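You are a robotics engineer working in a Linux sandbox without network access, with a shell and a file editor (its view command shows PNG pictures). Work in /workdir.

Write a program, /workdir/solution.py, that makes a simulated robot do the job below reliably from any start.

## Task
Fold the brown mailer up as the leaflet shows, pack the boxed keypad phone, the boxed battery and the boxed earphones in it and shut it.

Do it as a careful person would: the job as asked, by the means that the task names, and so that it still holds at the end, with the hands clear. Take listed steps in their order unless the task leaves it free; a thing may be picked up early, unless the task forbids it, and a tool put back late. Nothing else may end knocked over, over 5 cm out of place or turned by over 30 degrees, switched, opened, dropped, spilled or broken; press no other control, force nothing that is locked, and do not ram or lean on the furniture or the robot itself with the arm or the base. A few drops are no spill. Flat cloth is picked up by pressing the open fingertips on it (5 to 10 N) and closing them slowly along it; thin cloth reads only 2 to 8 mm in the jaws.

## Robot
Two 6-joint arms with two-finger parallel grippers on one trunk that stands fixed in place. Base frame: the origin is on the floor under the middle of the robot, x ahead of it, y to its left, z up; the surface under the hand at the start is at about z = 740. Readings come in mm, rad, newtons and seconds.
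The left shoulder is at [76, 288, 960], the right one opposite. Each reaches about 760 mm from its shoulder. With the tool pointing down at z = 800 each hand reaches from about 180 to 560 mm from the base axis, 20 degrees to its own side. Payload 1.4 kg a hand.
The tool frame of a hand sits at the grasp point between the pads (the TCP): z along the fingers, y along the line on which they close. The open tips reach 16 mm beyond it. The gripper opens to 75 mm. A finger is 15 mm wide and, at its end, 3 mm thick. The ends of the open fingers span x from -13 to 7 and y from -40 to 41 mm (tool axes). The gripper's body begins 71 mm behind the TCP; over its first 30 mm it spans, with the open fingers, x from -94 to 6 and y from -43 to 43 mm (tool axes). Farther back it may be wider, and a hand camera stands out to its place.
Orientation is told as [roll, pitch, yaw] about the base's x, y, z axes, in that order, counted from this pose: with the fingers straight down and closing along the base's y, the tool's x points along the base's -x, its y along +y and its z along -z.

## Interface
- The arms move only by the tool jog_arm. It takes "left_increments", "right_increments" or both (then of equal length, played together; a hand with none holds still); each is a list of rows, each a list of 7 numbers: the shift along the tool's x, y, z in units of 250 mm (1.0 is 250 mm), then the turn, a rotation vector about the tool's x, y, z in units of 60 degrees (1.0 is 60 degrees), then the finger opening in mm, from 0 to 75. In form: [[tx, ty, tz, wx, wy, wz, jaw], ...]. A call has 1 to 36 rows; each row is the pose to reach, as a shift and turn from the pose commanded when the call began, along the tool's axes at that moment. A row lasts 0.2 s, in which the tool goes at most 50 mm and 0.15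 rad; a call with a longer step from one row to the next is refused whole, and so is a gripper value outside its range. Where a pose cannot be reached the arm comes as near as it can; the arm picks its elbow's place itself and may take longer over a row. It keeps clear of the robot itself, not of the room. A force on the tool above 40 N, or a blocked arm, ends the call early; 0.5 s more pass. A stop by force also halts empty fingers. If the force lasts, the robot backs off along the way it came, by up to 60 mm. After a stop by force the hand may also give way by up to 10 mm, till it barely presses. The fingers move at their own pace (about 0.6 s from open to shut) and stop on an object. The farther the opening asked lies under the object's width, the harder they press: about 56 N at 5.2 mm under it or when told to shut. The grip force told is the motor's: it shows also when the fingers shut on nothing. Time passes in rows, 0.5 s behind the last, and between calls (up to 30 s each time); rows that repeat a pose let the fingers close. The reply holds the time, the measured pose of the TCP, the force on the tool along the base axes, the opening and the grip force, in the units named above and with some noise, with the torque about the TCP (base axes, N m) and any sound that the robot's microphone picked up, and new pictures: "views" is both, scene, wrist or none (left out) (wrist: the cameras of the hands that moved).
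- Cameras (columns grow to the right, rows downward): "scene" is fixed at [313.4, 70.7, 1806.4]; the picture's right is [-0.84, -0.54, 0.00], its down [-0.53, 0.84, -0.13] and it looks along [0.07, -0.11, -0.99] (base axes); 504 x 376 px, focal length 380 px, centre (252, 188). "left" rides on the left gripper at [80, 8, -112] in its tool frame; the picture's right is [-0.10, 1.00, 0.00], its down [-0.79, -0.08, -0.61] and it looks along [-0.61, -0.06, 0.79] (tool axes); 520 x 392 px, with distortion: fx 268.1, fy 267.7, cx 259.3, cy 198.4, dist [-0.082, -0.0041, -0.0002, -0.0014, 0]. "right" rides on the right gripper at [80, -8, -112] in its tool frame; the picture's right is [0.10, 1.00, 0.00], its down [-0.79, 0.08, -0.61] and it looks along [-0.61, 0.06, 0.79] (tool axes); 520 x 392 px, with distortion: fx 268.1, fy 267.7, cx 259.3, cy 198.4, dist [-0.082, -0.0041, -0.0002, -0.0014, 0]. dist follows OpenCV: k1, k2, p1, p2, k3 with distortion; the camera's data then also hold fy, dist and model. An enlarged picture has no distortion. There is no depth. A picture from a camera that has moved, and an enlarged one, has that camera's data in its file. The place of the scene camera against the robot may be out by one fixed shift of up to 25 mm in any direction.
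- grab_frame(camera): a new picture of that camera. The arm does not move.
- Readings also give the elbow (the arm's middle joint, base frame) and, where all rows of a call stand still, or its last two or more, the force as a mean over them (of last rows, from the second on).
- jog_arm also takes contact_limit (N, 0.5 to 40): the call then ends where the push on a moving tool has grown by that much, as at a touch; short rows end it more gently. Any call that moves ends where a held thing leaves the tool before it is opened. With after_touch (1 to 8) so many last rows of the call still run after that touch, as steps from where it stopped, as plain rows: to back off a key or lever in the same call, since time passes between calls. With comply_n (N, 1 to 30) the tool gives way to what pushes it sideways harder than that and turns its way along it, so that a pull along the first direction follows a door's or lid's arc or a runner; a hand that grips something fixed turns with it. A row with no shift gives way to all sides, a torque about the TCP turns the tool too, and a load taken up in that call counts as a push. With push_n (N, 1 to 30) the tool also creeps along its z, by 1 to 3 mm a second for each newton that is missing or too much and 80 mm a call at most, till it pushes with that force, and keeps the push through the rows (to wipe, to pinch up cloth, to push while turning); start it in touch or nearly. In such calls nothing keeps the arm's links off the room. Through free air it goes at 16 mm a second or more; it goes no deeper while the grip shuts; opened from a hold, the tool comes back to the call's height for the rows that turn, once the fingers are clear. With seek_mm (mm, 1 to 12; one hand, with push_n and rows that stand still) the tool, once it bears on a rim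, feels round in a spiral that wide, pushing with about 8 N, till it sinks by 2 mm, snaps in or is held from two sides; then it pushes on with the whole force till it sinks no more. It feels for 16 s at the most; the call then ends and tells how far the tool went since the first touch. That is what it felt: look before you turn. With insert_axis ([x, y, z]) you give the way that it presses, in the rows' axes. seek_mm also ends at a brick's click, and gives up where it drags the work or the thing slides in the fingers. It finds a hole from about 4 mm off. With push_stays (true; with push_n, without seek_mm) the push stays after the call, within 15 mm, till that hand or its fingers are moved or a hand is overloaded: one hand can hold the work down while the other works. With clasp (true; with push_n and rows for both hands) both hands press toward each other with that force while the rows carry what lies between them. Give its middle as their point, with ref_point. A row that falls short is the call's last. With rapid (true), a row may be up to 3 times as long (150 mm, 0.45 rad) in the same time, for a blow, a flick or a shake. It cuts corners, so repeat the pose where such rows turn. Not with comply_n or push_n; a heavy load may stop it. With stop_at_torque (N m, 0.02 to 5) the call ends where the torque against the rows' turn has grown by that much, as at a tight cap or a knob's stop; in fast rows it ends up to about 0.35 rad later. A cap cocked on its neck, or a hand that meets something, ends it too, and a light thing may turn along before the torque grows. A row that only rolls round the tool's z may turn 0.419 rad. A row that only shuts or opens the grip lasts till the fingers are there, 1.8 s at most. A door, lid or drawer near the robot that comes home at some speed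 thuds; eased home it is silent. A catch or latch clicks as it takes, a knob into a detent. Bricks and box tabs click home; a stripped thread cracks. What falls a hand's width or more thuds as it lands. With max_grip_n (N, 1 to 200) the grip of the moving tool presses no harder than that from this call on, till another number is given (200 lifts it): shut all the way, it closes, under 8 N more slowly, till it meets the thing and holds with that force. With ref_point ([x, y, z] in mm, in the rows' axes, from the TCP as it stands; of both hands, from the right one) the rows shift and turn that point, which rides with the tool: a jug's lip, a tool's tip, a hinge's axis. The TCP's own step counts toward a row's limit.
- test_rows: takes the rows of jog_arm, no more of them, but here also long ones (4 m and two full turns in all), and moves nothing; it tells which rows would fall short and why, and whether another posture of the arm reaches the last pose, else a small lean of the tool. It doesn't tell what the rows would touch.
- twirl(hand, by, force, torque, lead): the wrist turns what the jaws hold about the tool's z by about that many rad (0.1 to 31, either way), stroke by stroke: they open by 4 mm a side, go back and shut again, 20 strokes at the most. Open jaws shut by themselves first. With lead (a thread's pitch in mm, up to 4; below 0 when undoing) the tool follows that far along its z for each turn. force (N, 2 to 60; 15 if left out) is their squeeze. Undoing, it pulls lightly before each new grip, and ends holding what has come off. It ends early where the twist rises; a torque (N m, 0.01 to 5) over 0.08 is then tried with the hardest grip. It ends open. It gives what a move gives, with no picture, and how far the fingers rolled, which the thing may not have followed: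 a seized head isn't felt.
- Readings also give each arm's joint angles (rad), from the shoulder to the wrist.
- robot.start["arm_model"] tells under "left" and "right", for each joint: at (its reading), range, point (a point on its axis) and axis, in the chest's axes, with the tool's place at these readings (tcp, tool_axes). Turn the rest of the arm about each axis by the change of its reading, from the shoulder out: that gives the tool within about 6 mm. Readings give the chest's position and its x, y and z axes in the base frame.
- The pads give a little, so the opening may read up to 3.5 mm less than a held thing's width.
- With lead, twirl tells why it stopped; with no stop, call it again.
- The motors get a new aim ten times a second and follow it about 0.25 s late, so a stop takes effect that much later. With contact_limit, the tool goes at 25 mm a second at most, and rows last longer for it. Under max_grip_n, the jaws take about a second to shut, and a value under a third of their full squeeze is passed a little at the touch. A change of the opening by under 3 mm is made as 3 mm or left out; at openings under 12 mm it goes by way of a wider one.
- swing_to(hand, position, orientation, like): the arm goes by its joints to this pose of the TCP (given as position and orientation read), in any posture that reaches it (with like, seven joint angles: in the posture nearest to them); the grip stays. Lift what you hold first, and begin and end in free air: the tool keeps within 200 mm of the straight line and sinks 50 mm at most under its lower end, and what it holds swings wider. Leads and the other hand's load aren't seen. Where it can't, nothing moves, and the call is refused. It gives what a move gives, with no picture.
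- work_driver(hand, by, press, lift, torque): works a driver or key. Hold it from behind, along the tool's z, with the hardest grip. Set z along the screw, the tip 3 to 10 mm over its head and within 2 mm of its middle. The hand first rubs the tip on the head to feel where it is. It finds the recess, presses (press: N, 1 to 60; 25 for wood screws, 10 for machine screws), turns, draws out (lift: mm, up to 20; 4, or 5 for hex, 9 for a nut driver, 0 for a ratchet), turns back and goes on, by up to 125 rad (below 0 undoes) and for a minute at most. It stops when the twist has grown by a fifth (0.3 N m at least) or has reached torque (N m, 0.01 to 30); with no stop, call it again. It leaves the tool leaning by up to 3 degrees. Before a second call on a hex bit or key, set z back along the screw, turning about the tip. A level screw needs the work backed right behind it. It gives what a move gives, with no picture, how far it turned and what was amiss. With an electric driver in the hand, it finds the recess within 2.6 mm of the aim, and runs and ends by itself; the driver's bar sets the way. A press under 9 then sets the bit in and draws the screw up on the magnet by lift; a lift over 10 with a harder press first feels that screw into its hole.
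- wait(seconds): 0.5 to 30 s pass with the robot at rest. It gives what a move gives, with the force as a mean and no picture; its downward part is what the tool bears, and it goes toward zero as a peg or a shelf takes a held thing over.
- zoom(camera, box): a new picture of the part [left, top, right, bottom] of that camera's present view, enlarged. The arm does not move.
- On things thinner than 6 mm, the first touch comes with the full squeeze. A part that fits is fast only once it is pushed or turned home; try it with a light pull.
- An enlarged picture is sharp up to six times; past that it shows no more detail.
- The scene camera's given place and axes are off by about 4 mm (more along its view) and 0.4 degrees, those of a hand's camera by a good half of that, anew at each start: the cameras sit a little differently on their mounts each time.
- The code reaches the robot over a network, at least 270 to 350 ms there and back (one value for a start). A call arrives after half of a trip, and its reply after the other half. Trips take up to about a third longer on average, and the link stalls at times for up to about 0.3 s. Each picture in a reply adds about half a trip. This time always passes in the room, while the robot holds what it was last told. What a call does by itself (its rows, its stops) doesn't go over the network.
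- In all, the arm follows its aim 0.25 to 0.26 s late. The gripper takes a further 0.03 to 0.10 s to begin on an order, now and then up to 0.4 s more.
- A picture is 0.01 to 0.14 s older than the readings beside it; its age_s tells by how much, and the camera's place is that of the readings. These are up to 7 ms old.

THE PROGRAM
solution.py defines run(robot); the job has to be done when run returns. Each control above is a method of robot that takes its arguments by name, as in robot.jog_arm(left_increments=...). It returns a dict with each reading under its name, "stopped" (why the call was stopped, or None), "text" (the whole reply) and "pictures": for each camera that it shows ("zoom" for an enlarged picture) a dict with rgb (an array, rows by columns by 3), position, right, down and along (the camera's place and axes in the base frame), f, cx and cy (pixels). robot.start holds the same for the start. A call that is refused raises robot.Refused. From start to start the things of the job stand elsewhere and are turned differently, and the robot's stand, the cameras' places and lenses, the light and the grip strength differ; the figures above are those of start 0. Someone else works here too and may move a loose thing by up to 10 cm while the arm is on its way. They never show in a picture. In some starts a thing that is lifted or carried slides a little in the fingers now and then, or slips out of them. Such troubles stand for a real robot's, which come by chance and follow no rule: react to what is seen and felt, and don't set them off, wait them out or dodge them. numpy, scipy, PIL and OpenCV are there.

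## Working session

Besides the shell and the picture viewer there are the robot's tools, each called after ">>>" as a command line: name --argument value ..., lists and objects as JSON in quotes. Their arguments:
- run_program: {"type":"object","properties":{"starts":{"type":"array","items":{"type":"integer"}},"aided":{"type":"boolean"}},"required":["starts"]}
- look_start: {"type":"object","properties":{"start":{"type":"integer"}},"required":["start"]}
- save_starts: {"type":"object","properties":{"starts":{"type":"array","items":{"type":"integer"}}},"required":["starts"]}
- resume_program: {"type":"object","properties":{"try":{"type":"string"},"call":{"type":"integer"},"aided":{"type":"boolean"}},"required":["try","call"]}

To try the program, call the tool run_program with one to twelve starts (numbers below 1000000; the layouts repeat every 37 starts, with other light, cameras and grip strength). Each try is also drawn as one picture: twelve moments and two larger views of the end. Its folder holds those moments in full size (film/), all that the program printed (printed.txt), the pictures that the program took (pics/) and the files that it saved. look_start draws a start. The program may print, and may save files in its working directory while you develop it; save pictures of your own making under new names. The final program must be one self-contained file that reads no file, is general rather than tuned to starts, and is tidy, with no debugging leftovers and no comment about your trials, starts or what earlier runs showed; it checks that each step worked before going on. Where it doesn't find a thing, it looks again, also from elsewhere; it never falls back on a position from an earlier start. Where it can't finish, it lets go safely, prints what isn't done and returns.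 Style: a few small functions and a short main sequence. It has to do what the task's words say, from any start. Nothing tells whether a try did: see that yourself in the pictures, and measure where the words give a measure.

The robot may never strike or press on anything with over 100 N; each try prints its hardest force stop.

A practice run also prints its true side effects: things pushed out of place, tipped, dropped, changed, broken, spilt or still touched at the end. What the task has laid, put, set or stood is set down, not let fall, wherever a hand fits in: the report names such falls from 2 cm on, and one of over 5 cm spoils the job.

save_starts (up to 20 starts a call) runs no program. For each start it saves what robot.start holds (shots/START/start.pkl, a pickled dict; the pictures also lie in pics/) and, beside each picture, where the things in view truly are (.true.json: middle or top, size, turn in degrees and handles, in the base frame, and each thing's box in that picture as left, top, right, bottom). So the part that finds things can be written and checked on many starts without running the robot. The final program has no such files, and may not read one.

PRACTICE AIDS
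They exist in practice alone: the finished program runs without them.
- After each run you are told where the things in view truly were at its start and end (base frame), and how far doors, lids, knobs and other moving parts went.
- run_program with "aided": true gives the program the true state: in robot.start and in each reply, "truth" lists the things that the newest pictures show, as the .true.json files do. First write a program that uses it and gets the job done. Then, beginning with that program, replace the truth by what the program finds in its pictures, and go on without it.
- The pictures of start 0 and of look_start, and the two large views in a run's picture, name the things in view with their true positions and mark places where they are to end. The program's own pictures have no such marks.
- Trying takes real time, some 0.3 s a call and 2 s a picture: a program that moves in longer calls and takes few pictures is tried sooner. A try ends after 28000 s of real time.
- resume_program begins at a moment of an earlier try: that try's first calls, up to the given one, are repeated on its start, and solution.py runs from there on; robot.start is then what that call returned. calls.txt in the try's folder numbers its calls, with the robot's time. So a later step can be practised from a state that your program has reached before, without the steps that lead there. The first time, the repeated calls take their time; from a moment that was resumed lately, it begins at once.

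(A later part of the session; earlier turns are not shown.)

```bash
cd /workdir && ls && wc -l src/*.py && cat mk dry && cat src/a_kin.py src/b_arm.py
```

```text
__pycache__
dev
dry
mk
pics
runs
shots
solution.py
src
start0
   84 src/a_kin.py
  131 src/b_arm.py
   68 src/c_box.py
  333 src/d_see.py
  161 src/e_job.py
  254 src/f_fold.py
   94 src/g_sides.py
  196 src/h_goods.py
   76 src/i_lid.py
 1397 total
#!/bin/bash
# ./mk x1 : build solution.py from an experiment
cd /workdir; cat src/*.py dev/harness.py dev/$1.py dev/runner.py > solution.py; python -m py_compile solution.py
#!/usr/bin/env python
import sys; sys.path.insert(0,'/workdir/dev')
from dry import *
checkpoint=lambda n:None
true_angles=lambda r:{}
import builtins,dry as _d; _d.checkpoint=checkpoint
exec(compile(open('/workdir/dev/%s.py'%sys.argv[1]).read(),'x','exec'))
o=dict(a.split('=') for a in sys.argv[2:])
box=Mailer(*eval(o.get('at','440,18,-3.9')))
box.angle.update(globals().get('ASSUME',{}))
arms=DryArms(box)
PEAK={}; CAMS=[]
def EXPECT(s,f,r):
    if s.box.angle[f]>75: return s.box.angle[f]
    pk=max([a[2][f] for a in s.arms.all]); return max(np.interp(pk,[0,8,14,37,64,125,160,172],[0,0,3,14,26,66,86,92]),0) if pk>s.box.angle[f] else s.box.angle[f]
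class DrySight:
    def __getattr__(s,k): return lambda *a,**k:300
class DryJob(Job):
    def __init__(s): s.arms=arms; s.box=box; s.sight=DrySight(); s.scene=None
    def look(s,ways): s.move(ways); return 500
    def move(s,ways,step=40,**k): s.arms.move(ways,step)
    def follow(s,ways,*a,**k): s.arms.move(ways,9); return True
    def measure(s,ways,folds): s.move(ways); s.box.angle.update({f:EXPECT(s,f,r) for f,r in folds.items()}); s.arms.state=dict(s.box.angle); CAMS.extend(camview(s.box,k,w[-1]) for k,w in ways.items() if 'cam' in o)
    def overview(s,*a): return None
    def views(s,ways): s.move(ways); CAMS.extend(camview(s.box,k,w[-1]) for k,w in list(ways.items())[:1] if 'cam' in o); return [None]
job=DryJob()
def fake_goods(job,k):
    import pickle,json
    job.table=Table([View(pickle.load(open(f'/workdir/shots/{k}/start.pkl','rb'))['pictures']['scene'])]); job.goods=goods()
    T={t['name'].split()[-1]:t for t in json.load(open(f'/workdir/shots/{k}/pics/000_scene.true.json'))['things']}
    for g in job.goods: g.place=np.r_[T[g.name]['centre'][:2],TABLE]; g.heading=T[g.name]['yaw']; g.misfit=0
    def seen(job,g,v,h=0):
        job.arms[1].width=job.arms[-1].width=g.size[1]-2
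        if h: g.place=job.box.place.copy()
        return True
    _d.seen_in=seen
    return T
if 'PRE' in globals(): PRE(job)
globals()[o.get('f','main')](job)
for k,rec,_ in arms.out:
    if rec: print(k,*[t for v,t in rec.values()])
print('rows',arms.rowcount,'aims',len(arms.all))
if 'show' in o: arms.show(eval(o['show']+','),**({'views':eval(o['views'])} if 'views' in o else {}),scale=float(o.get('scale',.8)))
if 'cam' in o: mont(CAMS,'/workdir/dev/a.png',4)
"""Fold a flat mailer into a box, pack three boxed goods in it and shut it."""
import re
from dataclasses import dataclass, replace

import cv2
import numpy as np
from scipy.ndimage import map_coordinates
from scipy.spatial.transform import Rotation

TABLE = 740.0
LEFT, RIGHT = 1, -1
NAME = {LEFT: "left", RIGHT: "right"}
UP = np.array([0.0, 0.0, 1.0])


class Failed(Exception):
    """A step did not work and cannot be put right."""


def unit(v):
    return np.asarray(v, float) / np.linalg.norm(v)


def rot(vector):
    return Rotation.from_rotvec(vector).as_matrix()


def rotvec(matrix):
    return Rotation.from_matrix(matrix).as_rotvec()


def yaw(degrees):
    return rot(UP * np.radians(degrees))


def sincos(degrees):
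    return np.sin(np.radians(degrees)), np.cos(np.radians(degrees))


def axes(aim, lens):
    """Tool axes: fingers along `aim`, the hand's camera on the side of `lens`."""
    z = unit(aim)
    y = unit(np.cross(z, lens))
    return np.c_[np.cross(y, z), y, z]


# ---------------------------------------------------------------- arm kinematics

LOW = np.array([-2.583, -1.536, 0.035, -1.536, 0.035, -2.059])
HIGH = np.array([3.019, 2.059, 3.054, 1.536, 3.107, 2.059])
STIFFNESS = np.array([80, 80, 80, 10, 10, 10]) * 1e3        # N mm per rad


def forward(side, q):
    """Tool place, tool axes, and a point on and the direction of each joint's axis."""
    points = np.array([[60, 300, 919], [80, 300, 960], [80, 300, 1224], [20, 300, 1469],
                       [20, 300, 1543], [20, 300, 1543], [64, 133.7, 1543]]) * [1, side, 1]
    hinges = np.array([[0, 0, -side], [0, 1, 0], [0, 1, 0], [0, 1, 0], [-side, 0, 0], [0, 1, 0.0]])
    R, p = np.eye(3), np.zeros(3)
    for i, turn in enumerate(rot(hinges * q[:, None])):
        place = R @ points[i] + p
        hinges[i] = R @ hinges[i]
        R = R @ turn
        p, points[i] = place - R @ points[i], place
    return R @ points[6] + p, R @ [[1, 0, 0], [0, 0, -side], [0, side, 0]], points[:6], hinges


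def inverse(side, p, R):
    """Joint angles for a tool pose, and how far (rad) they stay from the arm's limits."""
    wrist = p - R @ [44, 0, 166.3] - [60, 300 * side, 960]
    bearing = np.arctan2(wrist[1], wrist[0])
    x, _, z = (rot(-bearing * UP) @ R).T
    pitch = (np.arctan2(z[0], z[2]) + 0.5) % (2 * np.pi) - 0.5
    q5 = np.arccos(np.clip(-side * z[1], -1, 1))
    x = rot([side * q5, 0, 0]) @ rot([0, -pitch, 0]) @ x
    out = np.hypot(*wrist[:2]) - 20 - 74 * np.sin(pitch)
    rise = wrist[2] - 74 * np.cos(pitch)
    stretch = (out ** 2 + rise ** 2 - 264 ** 2 - 252.24 ** 2) / (2 * 264 * 252.24)
    bend = np.arccos(np.clip(stretch, -1, 1))
    q2 = np.arctan2(out, rise) - np.arctan2(252.24 * np.sin(bend), 264 + 252.24 * np.cos(bend))
    q3 = bend + np.arctan2(60, 245)
    q = np.array([-side * bearing, q2, q3, pitch - q2 - q3, q5, np.arctan2(-x[2], x[0])])
    return q, min(*(q - LOW), *(HIGH - q), 2 * (0.97 - stretch))


# ---------------------------------------------------------------- moving the arms

TIP = (1.0, 0.0, 16.0)                                       # between the fingertips, tool axes


@dataclass
class Aim:
    """The tool's point `tip` is at `point` and presses there with `force`."""
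    point: np.ndarray
    R: np.ndarray
    jaw: float
    tip: tuple = TIP
    force: np.ndarray = (0.0, 0.0, 0.0)

    def place(self, tip):
        return self.point + self.R @ np.subtract(tip, self.tip)

    def toward(self, other, share):
        start = self.place(other.tip)
        return replace(other, point=start + share * (other.point - start),
                       R=rot(share * rotvec(other.R @ self.R.T)) @ self.R,
                       force=self.force + share * np.subtract(other.force, self.force))


class Arm:
    """One arm. `error` holds its joints' offsets (6), a shift (3) and its camera's seat (6)."""

    def __init__(self, side, reply):
        self.side, self.name, self.error = side, NAME[side], np.zeros(15)
        self.aim, self.extra = None, np.zeros(3)
        self.read(reply, True)

    def read(self, reply, halted=False):
        R = Rotation.from_euler("xyz", reply[self.name + "_orientation"]).as_matrix() * [-1, 1, -1]
        pose = np.array(reply[self.name + "_position"], float), R
        self.q = inverse(self.side, *pose)[0]
        self.width = reply[self.name + "_grip_width"]
        if halted:
            self.command = pose
            p, R = self.pose()
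            self.aim = Aim(p + R @ TIP, R, self.aim.jaw if self.aim else 75)

    def pose(self):
        p, R, _, _ = forward(self.side, self.q + self.error[:6])
        return p + self.error[6:9], R

    def tip(self):
        p, R = self.pose()
        return p + R @ self.aim.tip

    def force(self):
        """What the tip presses with, from how far the soft joints lag their command."""
        p, R, points, hinges = forward(self.side, self.q + self.error[:6])
        weight = 1 / np.array([350, 600, 600, 80, 60, 60])
        levers = np.cross(hinges, p + R @ self.aim.tip - points)
        torque = STIFFNESS * (inverse(self.side, *self.command)[0] - self.q)
        return np.linalg.lstsq(levers * weight[:, None], torque * weight, rcond=None)[0]

    def force_for(self, shift):
        """The force that would shift the tip by this much."""
        p, R, points, hinges = forward(self.side, self.q + self.error[:6])
        levers = np.cross(hinges, p + R @ self.aim.tip - points)
        return np.linalg.solve(levers.T / STIFFNESS @ levers, shift)

    def joints_for(self, aim):
        """The joint command under which the soft arm settles at the aim."""
        q, _ = inverse(self.side, aim.place((0, 0, 0)) - self.error[6:9], aim.R)
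        p, R, points, hinges = forward(self.side, q)
        q = q - self.error[:6] + np.cross(hinges, p + R @ aim.tip - points) @ aim.force / STIFFNESS
        return np.clip(q, LOW + 0.01, HIGH - 0.01)


def gap(a, b, shift, turn):
    """How many steps of the given sizes lie between two poses."""
    return int(np.ceil(max(np.linalg.norm(a[0] - b[0]) / shift, np.linalg.norm(rotvec(a[1] @ b[1].T)) / turn, 1)))


class Arms:
    def __init__(self, robot):
        self.robot, self.reply, self.clicks = robot, robot.start, 0
        self.arm = {side: Arm(side, robot.start) for side in NAME}

    def __getitem__(self, side):
        return self.arm[side]

    def rows(self, ways, step):
        """Tool pose, jaw width and number of the aim ahead, row by row; the hands reach their n-th aims together."""
        rows = {side: [(*self[side].command, 0, 0)] for side in ways}
        for n in range(max(map(len, ways.values()))):
            legs = {side: (self[side].aim, way[min(n, len(way) - 1)]) for side, way in ways.items()}
            parts = max(max(gap((a.place(b.tip), a.R), (b.point, b.R), step, 0.125),
                            int(np.ceil(np.linalg.norm(np.subtract(a.force, b.force)) / 2.5))) for a, b in legs.values())
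            for share in np.arange(1, parts + 1) / parts:
                ends = {side: forward(side, self[side].joints_for(a.toward(b, share)))[:2] for side, (a, b) in legs.items()}
                count = max(gap(rows[side][-1], ends[side], 48, 0.145) for side in ways)
                for side, (p, R) in ends.items():
                    p0, R0, _, _ = rows[side][-1]
                    rows[side] += [(p0 + (p - p0) * k, rot(rotvec(R @ R0.T) * k) @ R0, legs[side][1].jaw, n)
                                   for k in np.arange(1, count + 1) / count]
            for side in ways:
                self[side].aim = legs[side][1]
        return {side: path[1:] for side, path in rows.items()}

    def move(self, ways, step=40, views="none", carrying=False):
        """Move the hands through lists of aims, `step` mm a row. False if the move was stopped.
        Card that yields between the fingers is no reason to stop, unless something is being carried."""
        rows = self.rows(ways, step)
        lead = next(iter(rows.values()))
        for first in range(0, len(lead), 36):
            increments = {}
            for side, path in rows.items():
                (p0, R0), part = self[side].command, path[first:first + 36]
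                increments[NAME[side] + "_increments"] = [
                    np.r_[R0.T @ (p - p0) / 250, rotvec(R0.T @ R) / np.radians(60), jaw].tolist() for p, R, jaw, _ in part]
                self[side].command = part[-1][:2]
            self.reply = self.robot.jog_arm(views=views if first + 36 >= len(lead) else "none", **increments)
            stopped, short = self.reply["stopped"], "out of reach" in self.reply["text"]
            self.clicks += str(self.reply.get("heard")).count("click")
            aims = {side: [self[side].aim] for side in NAME}
            for side in NAME:
                self[side].read(self.reply, stopped or short and side in ways)
            yielded = re.search(r"row (\d+).*left the tool", stopped or "")
            if yielded and not carrying:
                n = lead[min(first + int(yielded[1]), len(lead)) - 1][3]
                holding = {side: way for side, way in aims.items() if side not in ways}
                return ((not holding or self.move(holding, step)) and
                        self.move({side: way[min(n, len(way) - 1):] for side, way in ways.items()}, step, views))
            if stopped or short:
                return False
        return True
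```

```bash
cd /workdir && cat src/c_box.py src/d_see.py
```

```text
# ---------------------------------------------------------------- the mailer
# Its frame: origin under the middle of the floor, x toward the lid, y to the left.
# A panel is (name, side); its points are given as they lie in the flat blank, for the left side.

CARD = 3.0
CREASES = {                                 # name: (parent, a point of the crease, way to the free edge)
    "front": ("floor", (-59, 0), (-1, 0)), "back": ("floor", (59, 0), (1, 0)),
    "lid": ("back", (122.1, 0), (1, 0)), "tuck": ("lid", (236.6, 0), (1, 0)),
    "front ear": ("front", (0, 95), (0, 1)), "back ear": ("back", (0, 95), (0, 1)),
    "outer": ("floor", (0, 98.2), (0, 1)), "rim": ("outer", (0, 161.3), (0, 1)),
    "inner": ("rim", (0, 168.1), (0, 1)), "wing": ("lid", (0, 87), (0, 1))}
MIDDLE = {                                  # left halves of the outlines
    "floor": [(-59, 98.2), (59, 98.2)],
    "front": [(-111, 0.1), (-114, 8), (-122, 11), (-122, 95), (-59, 95)],
    "back": [(59, 95), (122.1, 95)],
    "lid": [(122.1, 87.8), (236.6, 87.8)],
    "tuck": [(236.6, 82.3), (272, 82.3), (283, 79), (290, 73), (293, 64)]}
SIDED = {
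    "front ear": [(-62, 95), (-119.5, 95), (-119, 122.7), (-104, 149.5), (-62, 149.5)],
    "back ear": [(62, 95), (62, 149.5), (104, 149.5), (119, 122.7), (119.5, 95)],
    "outer": [(-60.5, 98.2), (-60.5, 161.3), (60.5, 161.3), (60.5, 98.2)],
    "rim": [(-56.4, 161.3), (-56.4, 168.1), (56.4, 168.1), (56.4, 161.3)],
    "inner": [(-56.2, 168.1), (-53.5, 229), (-43, 229), (-41, 231), (-21, 231), (-19, 229),
              (19, 229), (21, 231), (41, 231), (43, 229), (53.5, 229), (56.2, 168.1)],
    "wing": [(123, 87), (125, 95), (131, 106), (145, 122.3), (158.5, 132.3), (172.6, 140.7), (211, 140.7), (229.7, 87)]}
OUTLINES = {(name, 0): np.array(half + [(x, -y) for x, y in half[::-1]]) for name, half in MIDDLE.items()}
OUTLINES.update({(name, side): np.array(points)[::side] * [1, side] for name, points in SIDED.items() for side in NAME})


class Mailer:
    """Where the mailer stands and how far (degrees) each crease is folded."""

    def __init__(self, x, y, heading):
        self.place, self.heading = np.array([x, y, TABLE]), heading
        self.angle = {panel: 0.0 for panel in OUTLINES if panel[0] != "floor"}

    def folded(self, angles):
        """The mailer as it would be with some creases at other angles."""
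        other = Mailer(*self.place[:2], self.heading)
        other.angle = {**self.angle, **angles}
        return other

    def frame(self, name, side=0):
        """Turn and shift that take a panel from the flat blank to its place in the mailer's frame."""
        if name == "floor":
            return np.eye(3), np.zeros(3)
        parent, (x, y), (dx, dy) = CREASES[name]
        side *= name in SIDED
        R, p = self.frame(parent, side)
        pivot = np.array([x, y * side, CARD / 2])
        turn = rot(np.radians(self.angle[name, side]) * np.array([dy * side, -dx, 0.0]))
        return R @ turn, p + R @ (pivot - turn @ pivot)

    def aim(self, side, point, lean=(0, 0), twist=0, jaw=0, force=(0, 0, 0), tip=TIP, on="floor", roll=0):
        """An aim for a hand, told as for the left one. Point and force ride on the panel `on`;
        the hand is twisted about the upright, its fingers lean toward x and y, and it rolls about y (degrees)."""
        mirror, world = np.array([1, side, 1]), yaw(self.heading)
        R, p = self.frame(on, side)
        tool = rot(np.radians([0, roll, 0])) @ rot(np.radians([lean[1] * side, -lean[0], 0])) @ yaw(twist * side) * [-1, 1, -1]
        return Aim(self.place + world @ (R @ (point * mirror) + p), world @ tool, jaw,
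                   tuple(tip * mirror), world @ R @ (force * mirror))

    def local(self, side, point, on="floor"):
        """A point of the room in the terms of `aim`."""
        R, p = self.frame(on, side)
        return R.T @ (yaw(-self.heading) @ (point - self.place) - p) * [1, side, 1]


# ---------------------------------------------------------------- seeing

PANELS = list(OUTLINES)
FOLDS = PANELS[1:]
PATTERN = np.full((600, 600), -1, np.int8)                   # the flat blank, 1 px a mm: which panel is where
for number, outline in enumerate(OUTLINES.values()):
    cv2.fillPoly(PATTERN, [np.int32((outline + 300) * 16)], number, shift=4)


def border(outline, step=4):
    """Points along the sides of an outline, and the way out of it at each."""
    area = cv2.contourArea(np.float32(outline), True)
    points, ways = [], []
    for a, b in zip(outline, np.roll(outline, -1, 0)):
        along = unit(b - a)
        for s in np.arange(2.5, np.linalg.norm(b - a) - 2, step):
            points.append([*(a + s * along), CARD / 2])
            ways.append(np.sign(area) * np.array([along[1], -along[0], 0]))
    return np.array(points), np.array(ways)


BORDERS = [border(outline) for outline in OUTLINES.values()]


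class View:
    """A picture. R and p are its camera's axes and place as now believed."""

    def __init__(self, picture, arm=None):
        self.lens, self.arm = picture, arm
        self.R, self.p = np.c_[picture["right"], picture["down"], picture["along"]], np.array(picture["position"])
        self.told = self.R, self.p
        if arm:
            self.q = arm.q
            p, R, _, _ = forward(arm.side, arm.q)
            self.told = R.T @ self.R, R.T @ (self.p - p)
        self.rgb = cv2.GaussianBlur(np.float32(picture["rgb"]), (0, 0), 0.8) + 4
        red, blue = self.rgb[..., 0], self.rgb[..., 2]
        self.warmth, self.brown = np.log(red / blue), red - 0.85 * blue

    def pose(self, error):
        """The camera's axes and place, given the errors of its mount."""
        R, p = self.told
        R, p = rot(error[-3:]) @ R, p + error[-6:-3]
        if self.arm:
            place, tool, _, _ = forward(self.arm.side, self.q + error[:6])
            R, p = tool @ R, tool @ p + place + error[6:9]
        return R, p

    def project(self, points):
        """Rows and columns at which points of the room show."""
        lens = self.lens
        x, y, z = np.moveaxis((points - self.p) @ self.R, -1, 0)
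        x, y = x / np.maximum(z, 1e-3), y / np.maximum(z, 1e-3)
        k1, k2, p1, p2, _ = lens.get("dist", np.zeros(5))
        r = np.minimum(x * x + y * y, 2.5)
        gain = 1 + k1 * r + k2 * r * r
        column = (x * gain + 2 * p1 * x * y + p2 * (r + 2 * x * x)) * lens["f"] + lens["cx"] - 0.5
        row = (y * gain + 2 * p2 * x * y + p1 * (r + 2 * y * y)) * lens.get("fy", lens["f"]) + lens["cy"] - 0.5
        return row, column

    def ground(self, pixels, height):
        """Where the lines of sight through these pixels (column, row) come down to a height over the table."""
        lens = self.lens
        inner = np.array([[lens["f"], 0, lens["cx"] - 0.5], [0, lens.get("fy", lens["f"]), lens["cy"] - 0.5], [0, 0, 1]])
        flat = cv2.undistortPoints(np.float32(pixels), inner, np.float32(lens.get("dist", np.zeros(5))))[:, 0]
        rays = np.c_[flat, np.ones(len(flat))] @ self.R.T
        return np.float32(self.p[:2] + rays[:, :2] * (TABLE + height - self.p[2]) / np.minimum(rays[:, 2:], -0.05))

    def tints(self):
        """How much warmer, greener and lighter than the table top each pixel is."""
        red, green, blue = np.moveaxis(np.log(self.rgb), -1, 0)
        tints = [red - blue, green - (red + blue) / 2, (red + green + blue) / 3]
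        seen = np.array([self.sample(tint, GRID[70:230:2, 100:350:2]).ravel() for tint in tints]).T
        seen = seen[seen[:, 2] > np.nanpercentile(seen[:, 2], 90) - 0.9]
        table = np.median(seen[seen[:, 0] < np.percentile(seen[:, 0], 5) + 0.13], 0)
        return [tint - value for tint, value in zip(tints, table)]

    def sample(self, image, points):
        return map_coordinates(image, self.project(points), order=1, cval=np.nan)

    def edges(self, points, ways, reach):
        """How many `ways` (a pixel each) from each point the card ends and the table begins, else nan."""
        steps = np.arange(-reach - 4, reach + 4.1, 0.5)
        line = points[:, None] + steps[:, None] * ways[:, None]
        brown, warmth = self.sample(self.brown, line), self.sample(self.warmth, line)
        drop = brown[:, 4:-12] - brown[:, 12:-4]
        inside, beyond = warmth[:, 2:-14], np.minimum(warmth[:, 16:], warmth[:, 12:-4])
        drop[~((inside > 0.25) & (inside - beyond > 0.42) & (drop > 0.4 * brown[:, 2:-14]))] = 0
        best = np.argmax(drop * (1 - 0.3 * abs(steps[8:-8]) / reach), 1)
        near = best[:, None] + np.arange(3, 14)
        slope = np.maximum(np.take_along_axis(brown, near - 1, 1) - np.take_along_axis(brown, near + 1, 1), 0) ** 2
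        found = (slope * steps[near]).sum(1) / (slope.sum(1) + 1e-9)
        return np.where(drop.max(1) > 8, found, np.nan)


def silhouette(box, view):
    """Points of the room where the mailer should end in a view, a pixel's way outward there, and their panels."""
    world = yaw(box.heading)
    frames = [(world @ R, world @ p + box.place) for R, p in (box.frame(*panel) for panel in PANELS)]
    parts = []
    for number, ((R, p), (flat, out)) in enumerate(zip(frames, BORDERS)):
        points, out = flat @ R.T + p, out @ R.T
        facing = (view.p - points[0]) @ R[:, 2]
        points = points + np.sign(facing) * R[:, 2] * CARD / 2
        rays = points - view.p
        far = np.linalg.norm(rays, axis=1, keepdims=True)
        ways = np.cross(np.cross(out, R[:, 2]), rays)
        ways *= np.sign((ways * out).sum(1, keepdims=True)) * far / np.linalg.norm(ways, axis=1, keepdims=True) / view.lens["f"]
        keep = abs(facing) > 0.12 * far[:, 0]
        parts.append((points[keep], ways[keep], np.full(keep.sum(), number)))
    points, ways, owners = map(np.concatenate, zip(*parts))
    size = np.linalg.norm(ways, axis=1, keepdims=True)
    free = np.ones(len(points), bool)
    for number, (R, p) in enumerate(frames):
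        eye = R.T @ (view.p - p)
        for margin in (3.5, 7):
            rays = (points + ways * np.maximum(margin / size, margin) - view.p) @ R
            depth = (CARD / 2 - eye[2]) / (rays[:, 2] + 1e-9)
            x, y = np.clip(eye[:2] + depth[:, None] * rays[:, :2] + 300.5, 0, 599).astype(int).T
            free &= (PATTERN[y, x] != number) | (depth < 0) | (owners == number)
    return points[free], ways[free], owners[free]


def agreement(box, view):
    """How much card, less table, a view shows where the mailer would be."""
    mask = np.zeros(view.brown.shape, np.uint8)
    for panel, (flat, _) in zip(PANELS, BORDERS):
        R, p = box.frame(*panel)
        rows, columns = view.project((flat[::2] @ R.T + p) @ yaw(box.heading).T + box.place)
        cv2.fillPoly(mask, [np.int32(np.clip(np.c_[columns, rows], -2000, 2000))], 1)
    return np.clip((view.warmth[mask > 0] - 0.15) / 0.3, -1, 1).sum()


GRID = np.stack(np.meshgrid(np.arange(-100, 1100, 4.0), np.arange(-900, 900, 4.0), [TABLE], indexing="ij"), -1)[:, :, 0]


def find_blank(view):
    """Place and heading at which a flat blank stands out best from the table in a view."""
    warmth = np.float32(np.clip(np.nan_to_num(view.sample(view.warmth, GRID)), -0.3, 0.7))
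    around = np.stack(np.meshgrid(*[np.arange(-80, 81) * 4.0] * 2, [0], indexing="ij"), -1)[:, :, 0]
    best = (-np.inf,)
    for heading in range(-180, 180, 3):
        x, y, _ = np.moveaxis(np.clip(around @ yaw(heading) + 300.5, 0, 599).astype(int), -1, 0)
        card = np.uint8(PATTERN[y, x] >= 0)
        inner, outer = card - cv2.erode(card, np.ones((15, 15))), cv2.dilate(card, np.ones((11, 11))) - card
        kernel = card / card.sum() + inner / inner.sum() - 2.0 * outer / outer.sum()
        score = cv2.filter2D(warmth, -1, np.float32(kernel))[60:220, 100:350]
        i, j = np.unravel_index(score.argmax(), score.shape)
        best = max(best, (score[i, j], *GRID[i + 60, j + 100, :2], heading))
    return best[1:]


class Table:
    """The table top: a rectangle of known size, laid over what views show in its colour."""
    HALF = np.array([375, 500])

    def __init__(self, views):
        signs = []
        for view in views:
            warm = view.sample(view.tints()[0], GRID[::2, ::2])
            signs.append(np.where(np.isnan(warm), 0, np.where(warm < 0.15, 1, -0.1)))
        signs, best = np.float32(np.max(signs, 0)), (-np.inf,)
        around = np.stack(np.meshgrid(*[np.arange(-78, 79) * 8.0] * 2, [0], indexing="ij"), -1)[:, :, 0]
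        for heading in range(-90, 90):
            kernel = (abs(around @ yaw(heading))[..., :2] < self.HALF).all(2)
            score = cv2.filter2D(signs, -1, np.float32(kernel), borderType=cv2.BORDER_CONSTANT)
            i, j = np.unravel_index(score.argmax(), score.shape)
            best = max(best, (score[i, j], heading, 2 * i, 2 * j))
        self.heading, self.middle = best[1], GRID[best[2:]]

    def inside(self, points):
        """How far points lie from the nearest edge; below zero beyond it."""
        return self.margins(points).min(-1)

    def margins(self, points):
        """How far points lie from the long edges and from the ends."""
        return self.HALF - abs((points - self.middle) @ yaw(self.heading))[..., :2]


@dataclass
class Good:
    """A boxed good, the test of its colour, and where it was last seen."""
    name: str
    size: tuple
    coloured: callable
    place: np.ndarray = None
    heading: float = 0.0

    def spot(self, view, table, height=0, slack=14):
        """Look for the good in a view, lying at a height over the table. True if a patch has its colour and size."""
        mask = cv2.morphologyEx(np.uint8(self.coloured(*view.tints())), cv2.MORPH_CLOSE, np.ones((5, 5)))
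        found = []
        for contour in cv2.findContours(mask, cv2.RETR_EXTERNAL, cv2.CHAIN_APPROX_SIMPLE)[0]:
            hull = cv2.convexHull(contour)
            if cv2.contourArea(hull) < 100:
                continue
            foot, top = (cv2.convexHull(view.ground(hull, height + up)) for up in (0, self.size[2]))
            area, shared = cv2.intersectConvexConvex(foot, top)
            if area > 500:
                (x, y), sides, heading = cv2.minAreaRect(shared)
                misfit = abs(np.sort(sides)[::-1] - self.size[:2]).max() + 40 * (1 - area / np.prod(sides))
                if table.inside(np.array([x, y, 0])) > -10:
                    found.append((misfit, x, y, heading + 90 * (sides[0] < sides[1])))
        misfit, x, y, heading = min(found, default=(np.inf, 0, 0, 0))
        self.misfit = misfit
        if misfit < slack:
            self.place, self.heading = np.array([x, y, TABLE + height]), heading
        return misfit < slack


def goods():
    return [Good("phone", (124, 54, 19), lambda warm, green, light: (warm > 0.12) & (warm < 0.55) & (light + 2 * warm > 0.45) & (light > -0.1)),
            Good("battery", (68, 44, 16), lambda warm, green, light: warm > 0.92),
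            Good("earphones", (72, 46, 17), lambda warm, green, light: (green < -0.17) & (warm < 0.4))]


def carries(fold, panel):
    """Whether a panel moves when a crease is folded."""
    while panel[0] != "floor" and panel != fold:
        parent = CREASES[panel[0]][0]
        panel = parent, panel[1] * (parent in SIDED)
    return panel == fold


CARRIES = np.array([[carries(fold, panel) for fold in FOLDS] for panel in PANELS])
POSE, ANGLES, JITTER = np.arange(3), 3 + np.arange(len(FOLDS)), np.arange(-6, 0)
MOUNT = {"left": ANGLES[-1] + 1 + np.arange(15), "right": ANGLES[-1] + 16 + np.arange(15), "scene": np.arange(-12, -6)}
ARM_SPREAD = [0.03, 0.02, 0.02, 0.07, 0.04, 0.04, 8, 8, 4, 2, 2, 2, 0.006, 0.006, 0.006]


class Sight:
    """One filter for all that pictures tell: the mailer's place and creases, and the errors of arms and cameras."""

    def __init__(self, arms, box):
        self.arms, self.box = arms, box
        spread = np.r_[25, 25, 3, np.zeros(len(FOLDS)), ARM_SPREAD, ARM_SPREAD, 15, 15, 15, 0.008, 0.008, 0.008, np.zeros(6)]
        self.state, self.doubt = np.zeros(len(spread)), np.diag(spread ** 2)

    def unsettle(self, index, spread):
        """Forget what was known of these parts of the state."""
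        self.doubt[index, :] = self.doubt[:, index] = 0
        self.doubt[index, index] = np.square(spread)

    def gather(self):
        box = self.box
        return np.r_[box.place[:2], box.heading, [box.angle[fold] for fold in FOLDS], self.state[ANGLES[-1] + 1:-6], np.zeros(6)]

    def adopt(self, state, view=None):
        self.state = state
        self.box.place[:2], self.box.heading = state[:2], state[2]
        self.box.angle.update(zip(FOLDS, state[ANGLES]))
        for arm in self.arms.arm.values():
            arm.error = state[MOUNT[arm.name]]
        if view:
            R, p = view.pose(state[self.mount(view)])
            view.R, view.p = rot(state[-3:]) @ R, p + state[-6:-3]

    def mount(self, view):
        return MOUNT[view.arm.name if view.arm else "scene"]

    def slopes(self, view, points, ways, owners):
        """How many pixels each edge point moves outward as each part of the state grows."""
        box, normal = self.box, ways / (ways ** 2).sum(1, keepdims=True)
        J = np.zeros((len(points), len(self.state)))
        J[:, :2], J[:, 2] = normal[:, :2], np.cross(points - box.place, normal)[:, 2] * np.pi / 180
        for n, (name, side) in enumerate(FOLDS):
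            (R, p), (_, (x, y), (dx, dy)) = box.frame(name, side), CREASES[name]
            pivot = box.place + yaw(box.heading) @ (R @ [x, y * side, CARD / 2] + p)
            axis = yaw(box.heading) @ R @ [dy * side, -dx, 0]
            J[:, ANGLES[n]] = CARRIES[owners, n] * (np.cross(points - pivot, normal) @ axis) * np.pi / 180
        J[:, JITTER] = -np.c_[normal, np.cross(points - view.p, normal)]
        error = self.state[self.mount(view)]
        R0, p0 = view.pose(error)
        for index, nudge in zip(self.mount(view), np.eye(len(error)) * 1e-4):
            R, p = view.pose(error + nudge)
            J[:, index] = J[:, JITTER] @ np.r_[p - p0, rotvec(R @ R0.T)] / 1e-4
        return J

    def search(self, views, folds):
        """Learn from views after the mailer may have shifted and these creases may stand anywhere in their ranges."""
        self.unsettle(POSE, [15, 15, 6])
        angles = ANGLES[[FOLDS.index(fold) for fold in folds]]
        self.unsettle(angles, 8)
        state, doubt = self.gather(), self.doubt.copy()
        for view in views:
            self.adopt(state, view)

        def score(state):
            self.adopt(state)
            return sum(agreement(self.box, view) for view in views)
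        moves = np.eye(len(state))
        for size in (12, 12, 6, 6, 3):
            for index, (low, high) in zip(angles, folds.values()):
                state = max((state + (angle - state[index]) * moves[index] for angle in np.arange(low, high + 1, 3.0)), key=score)
            for move in moves[POSE] * [[size], [size], [size / 2]]:
                state = max((state + steps * move for steps in (0, -1, 1, -2, 2)), key=score)
        self.adopt(state)
        for reach in (14, 6):
            self.doubt = doubt.copy()
            self.state[ANGLES[-1] + 1:] = state[ANGLES[-1] + 1:]
            seen = sum(self.fit(view, reach) for view in views)
        return seen

    def fit(self, view, widest=45):
        """Learn from a view. Gives how many edge points agree with the mailer as it is then believed."""
        self.unsettle(JITTER, np.repeat([0.6, 0.003], 3))
        prior = self.gather()
        self.adopt(prior, view)
        reach, doubt = None, self.doubt
        for _ in range(12):
            points, ways, owners = silhouette(self.box, view)
            J = self.slopes(view, points, ways, owners)
            if reach is None:
                reach = min(2.5 * np.sqrt(np.percentile(((J @ doubt) * J).sum(1), 80)), widest)
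            reach = max(int(reach), 3)
            miss = view.edges(points, ways, reach)
            J, miss = J[np.isfinite(miss)], miss[np.isfinite(miss)]
            target, left = miss + J @ (self.state - prior), miss
            for _ in range(4):
                scale = max(reach / 5, 0.8)
                weight = 1 / (1 + (left / scale) ** 2) ** 2 / scale ** 2
                doubt = np.linalg.solve(np.eye(len(prior)) + self.doubt @ (J.T * weight) @ J, self.doubt)
                change = doubt @ J.T @ (weight * target)
                left = target - J @ change
            self.adopt(prior + change, view)
            if reach == 3 and np.sqrt(np.mean((left - miss) ** 2)) < 0.15:
                break
            reach *= 0.7
        self.doubt = (doubt + doubt.T) / 2
        self.left, self.found = left, len(points)
        return int((abs(left) < 1).sum())
```

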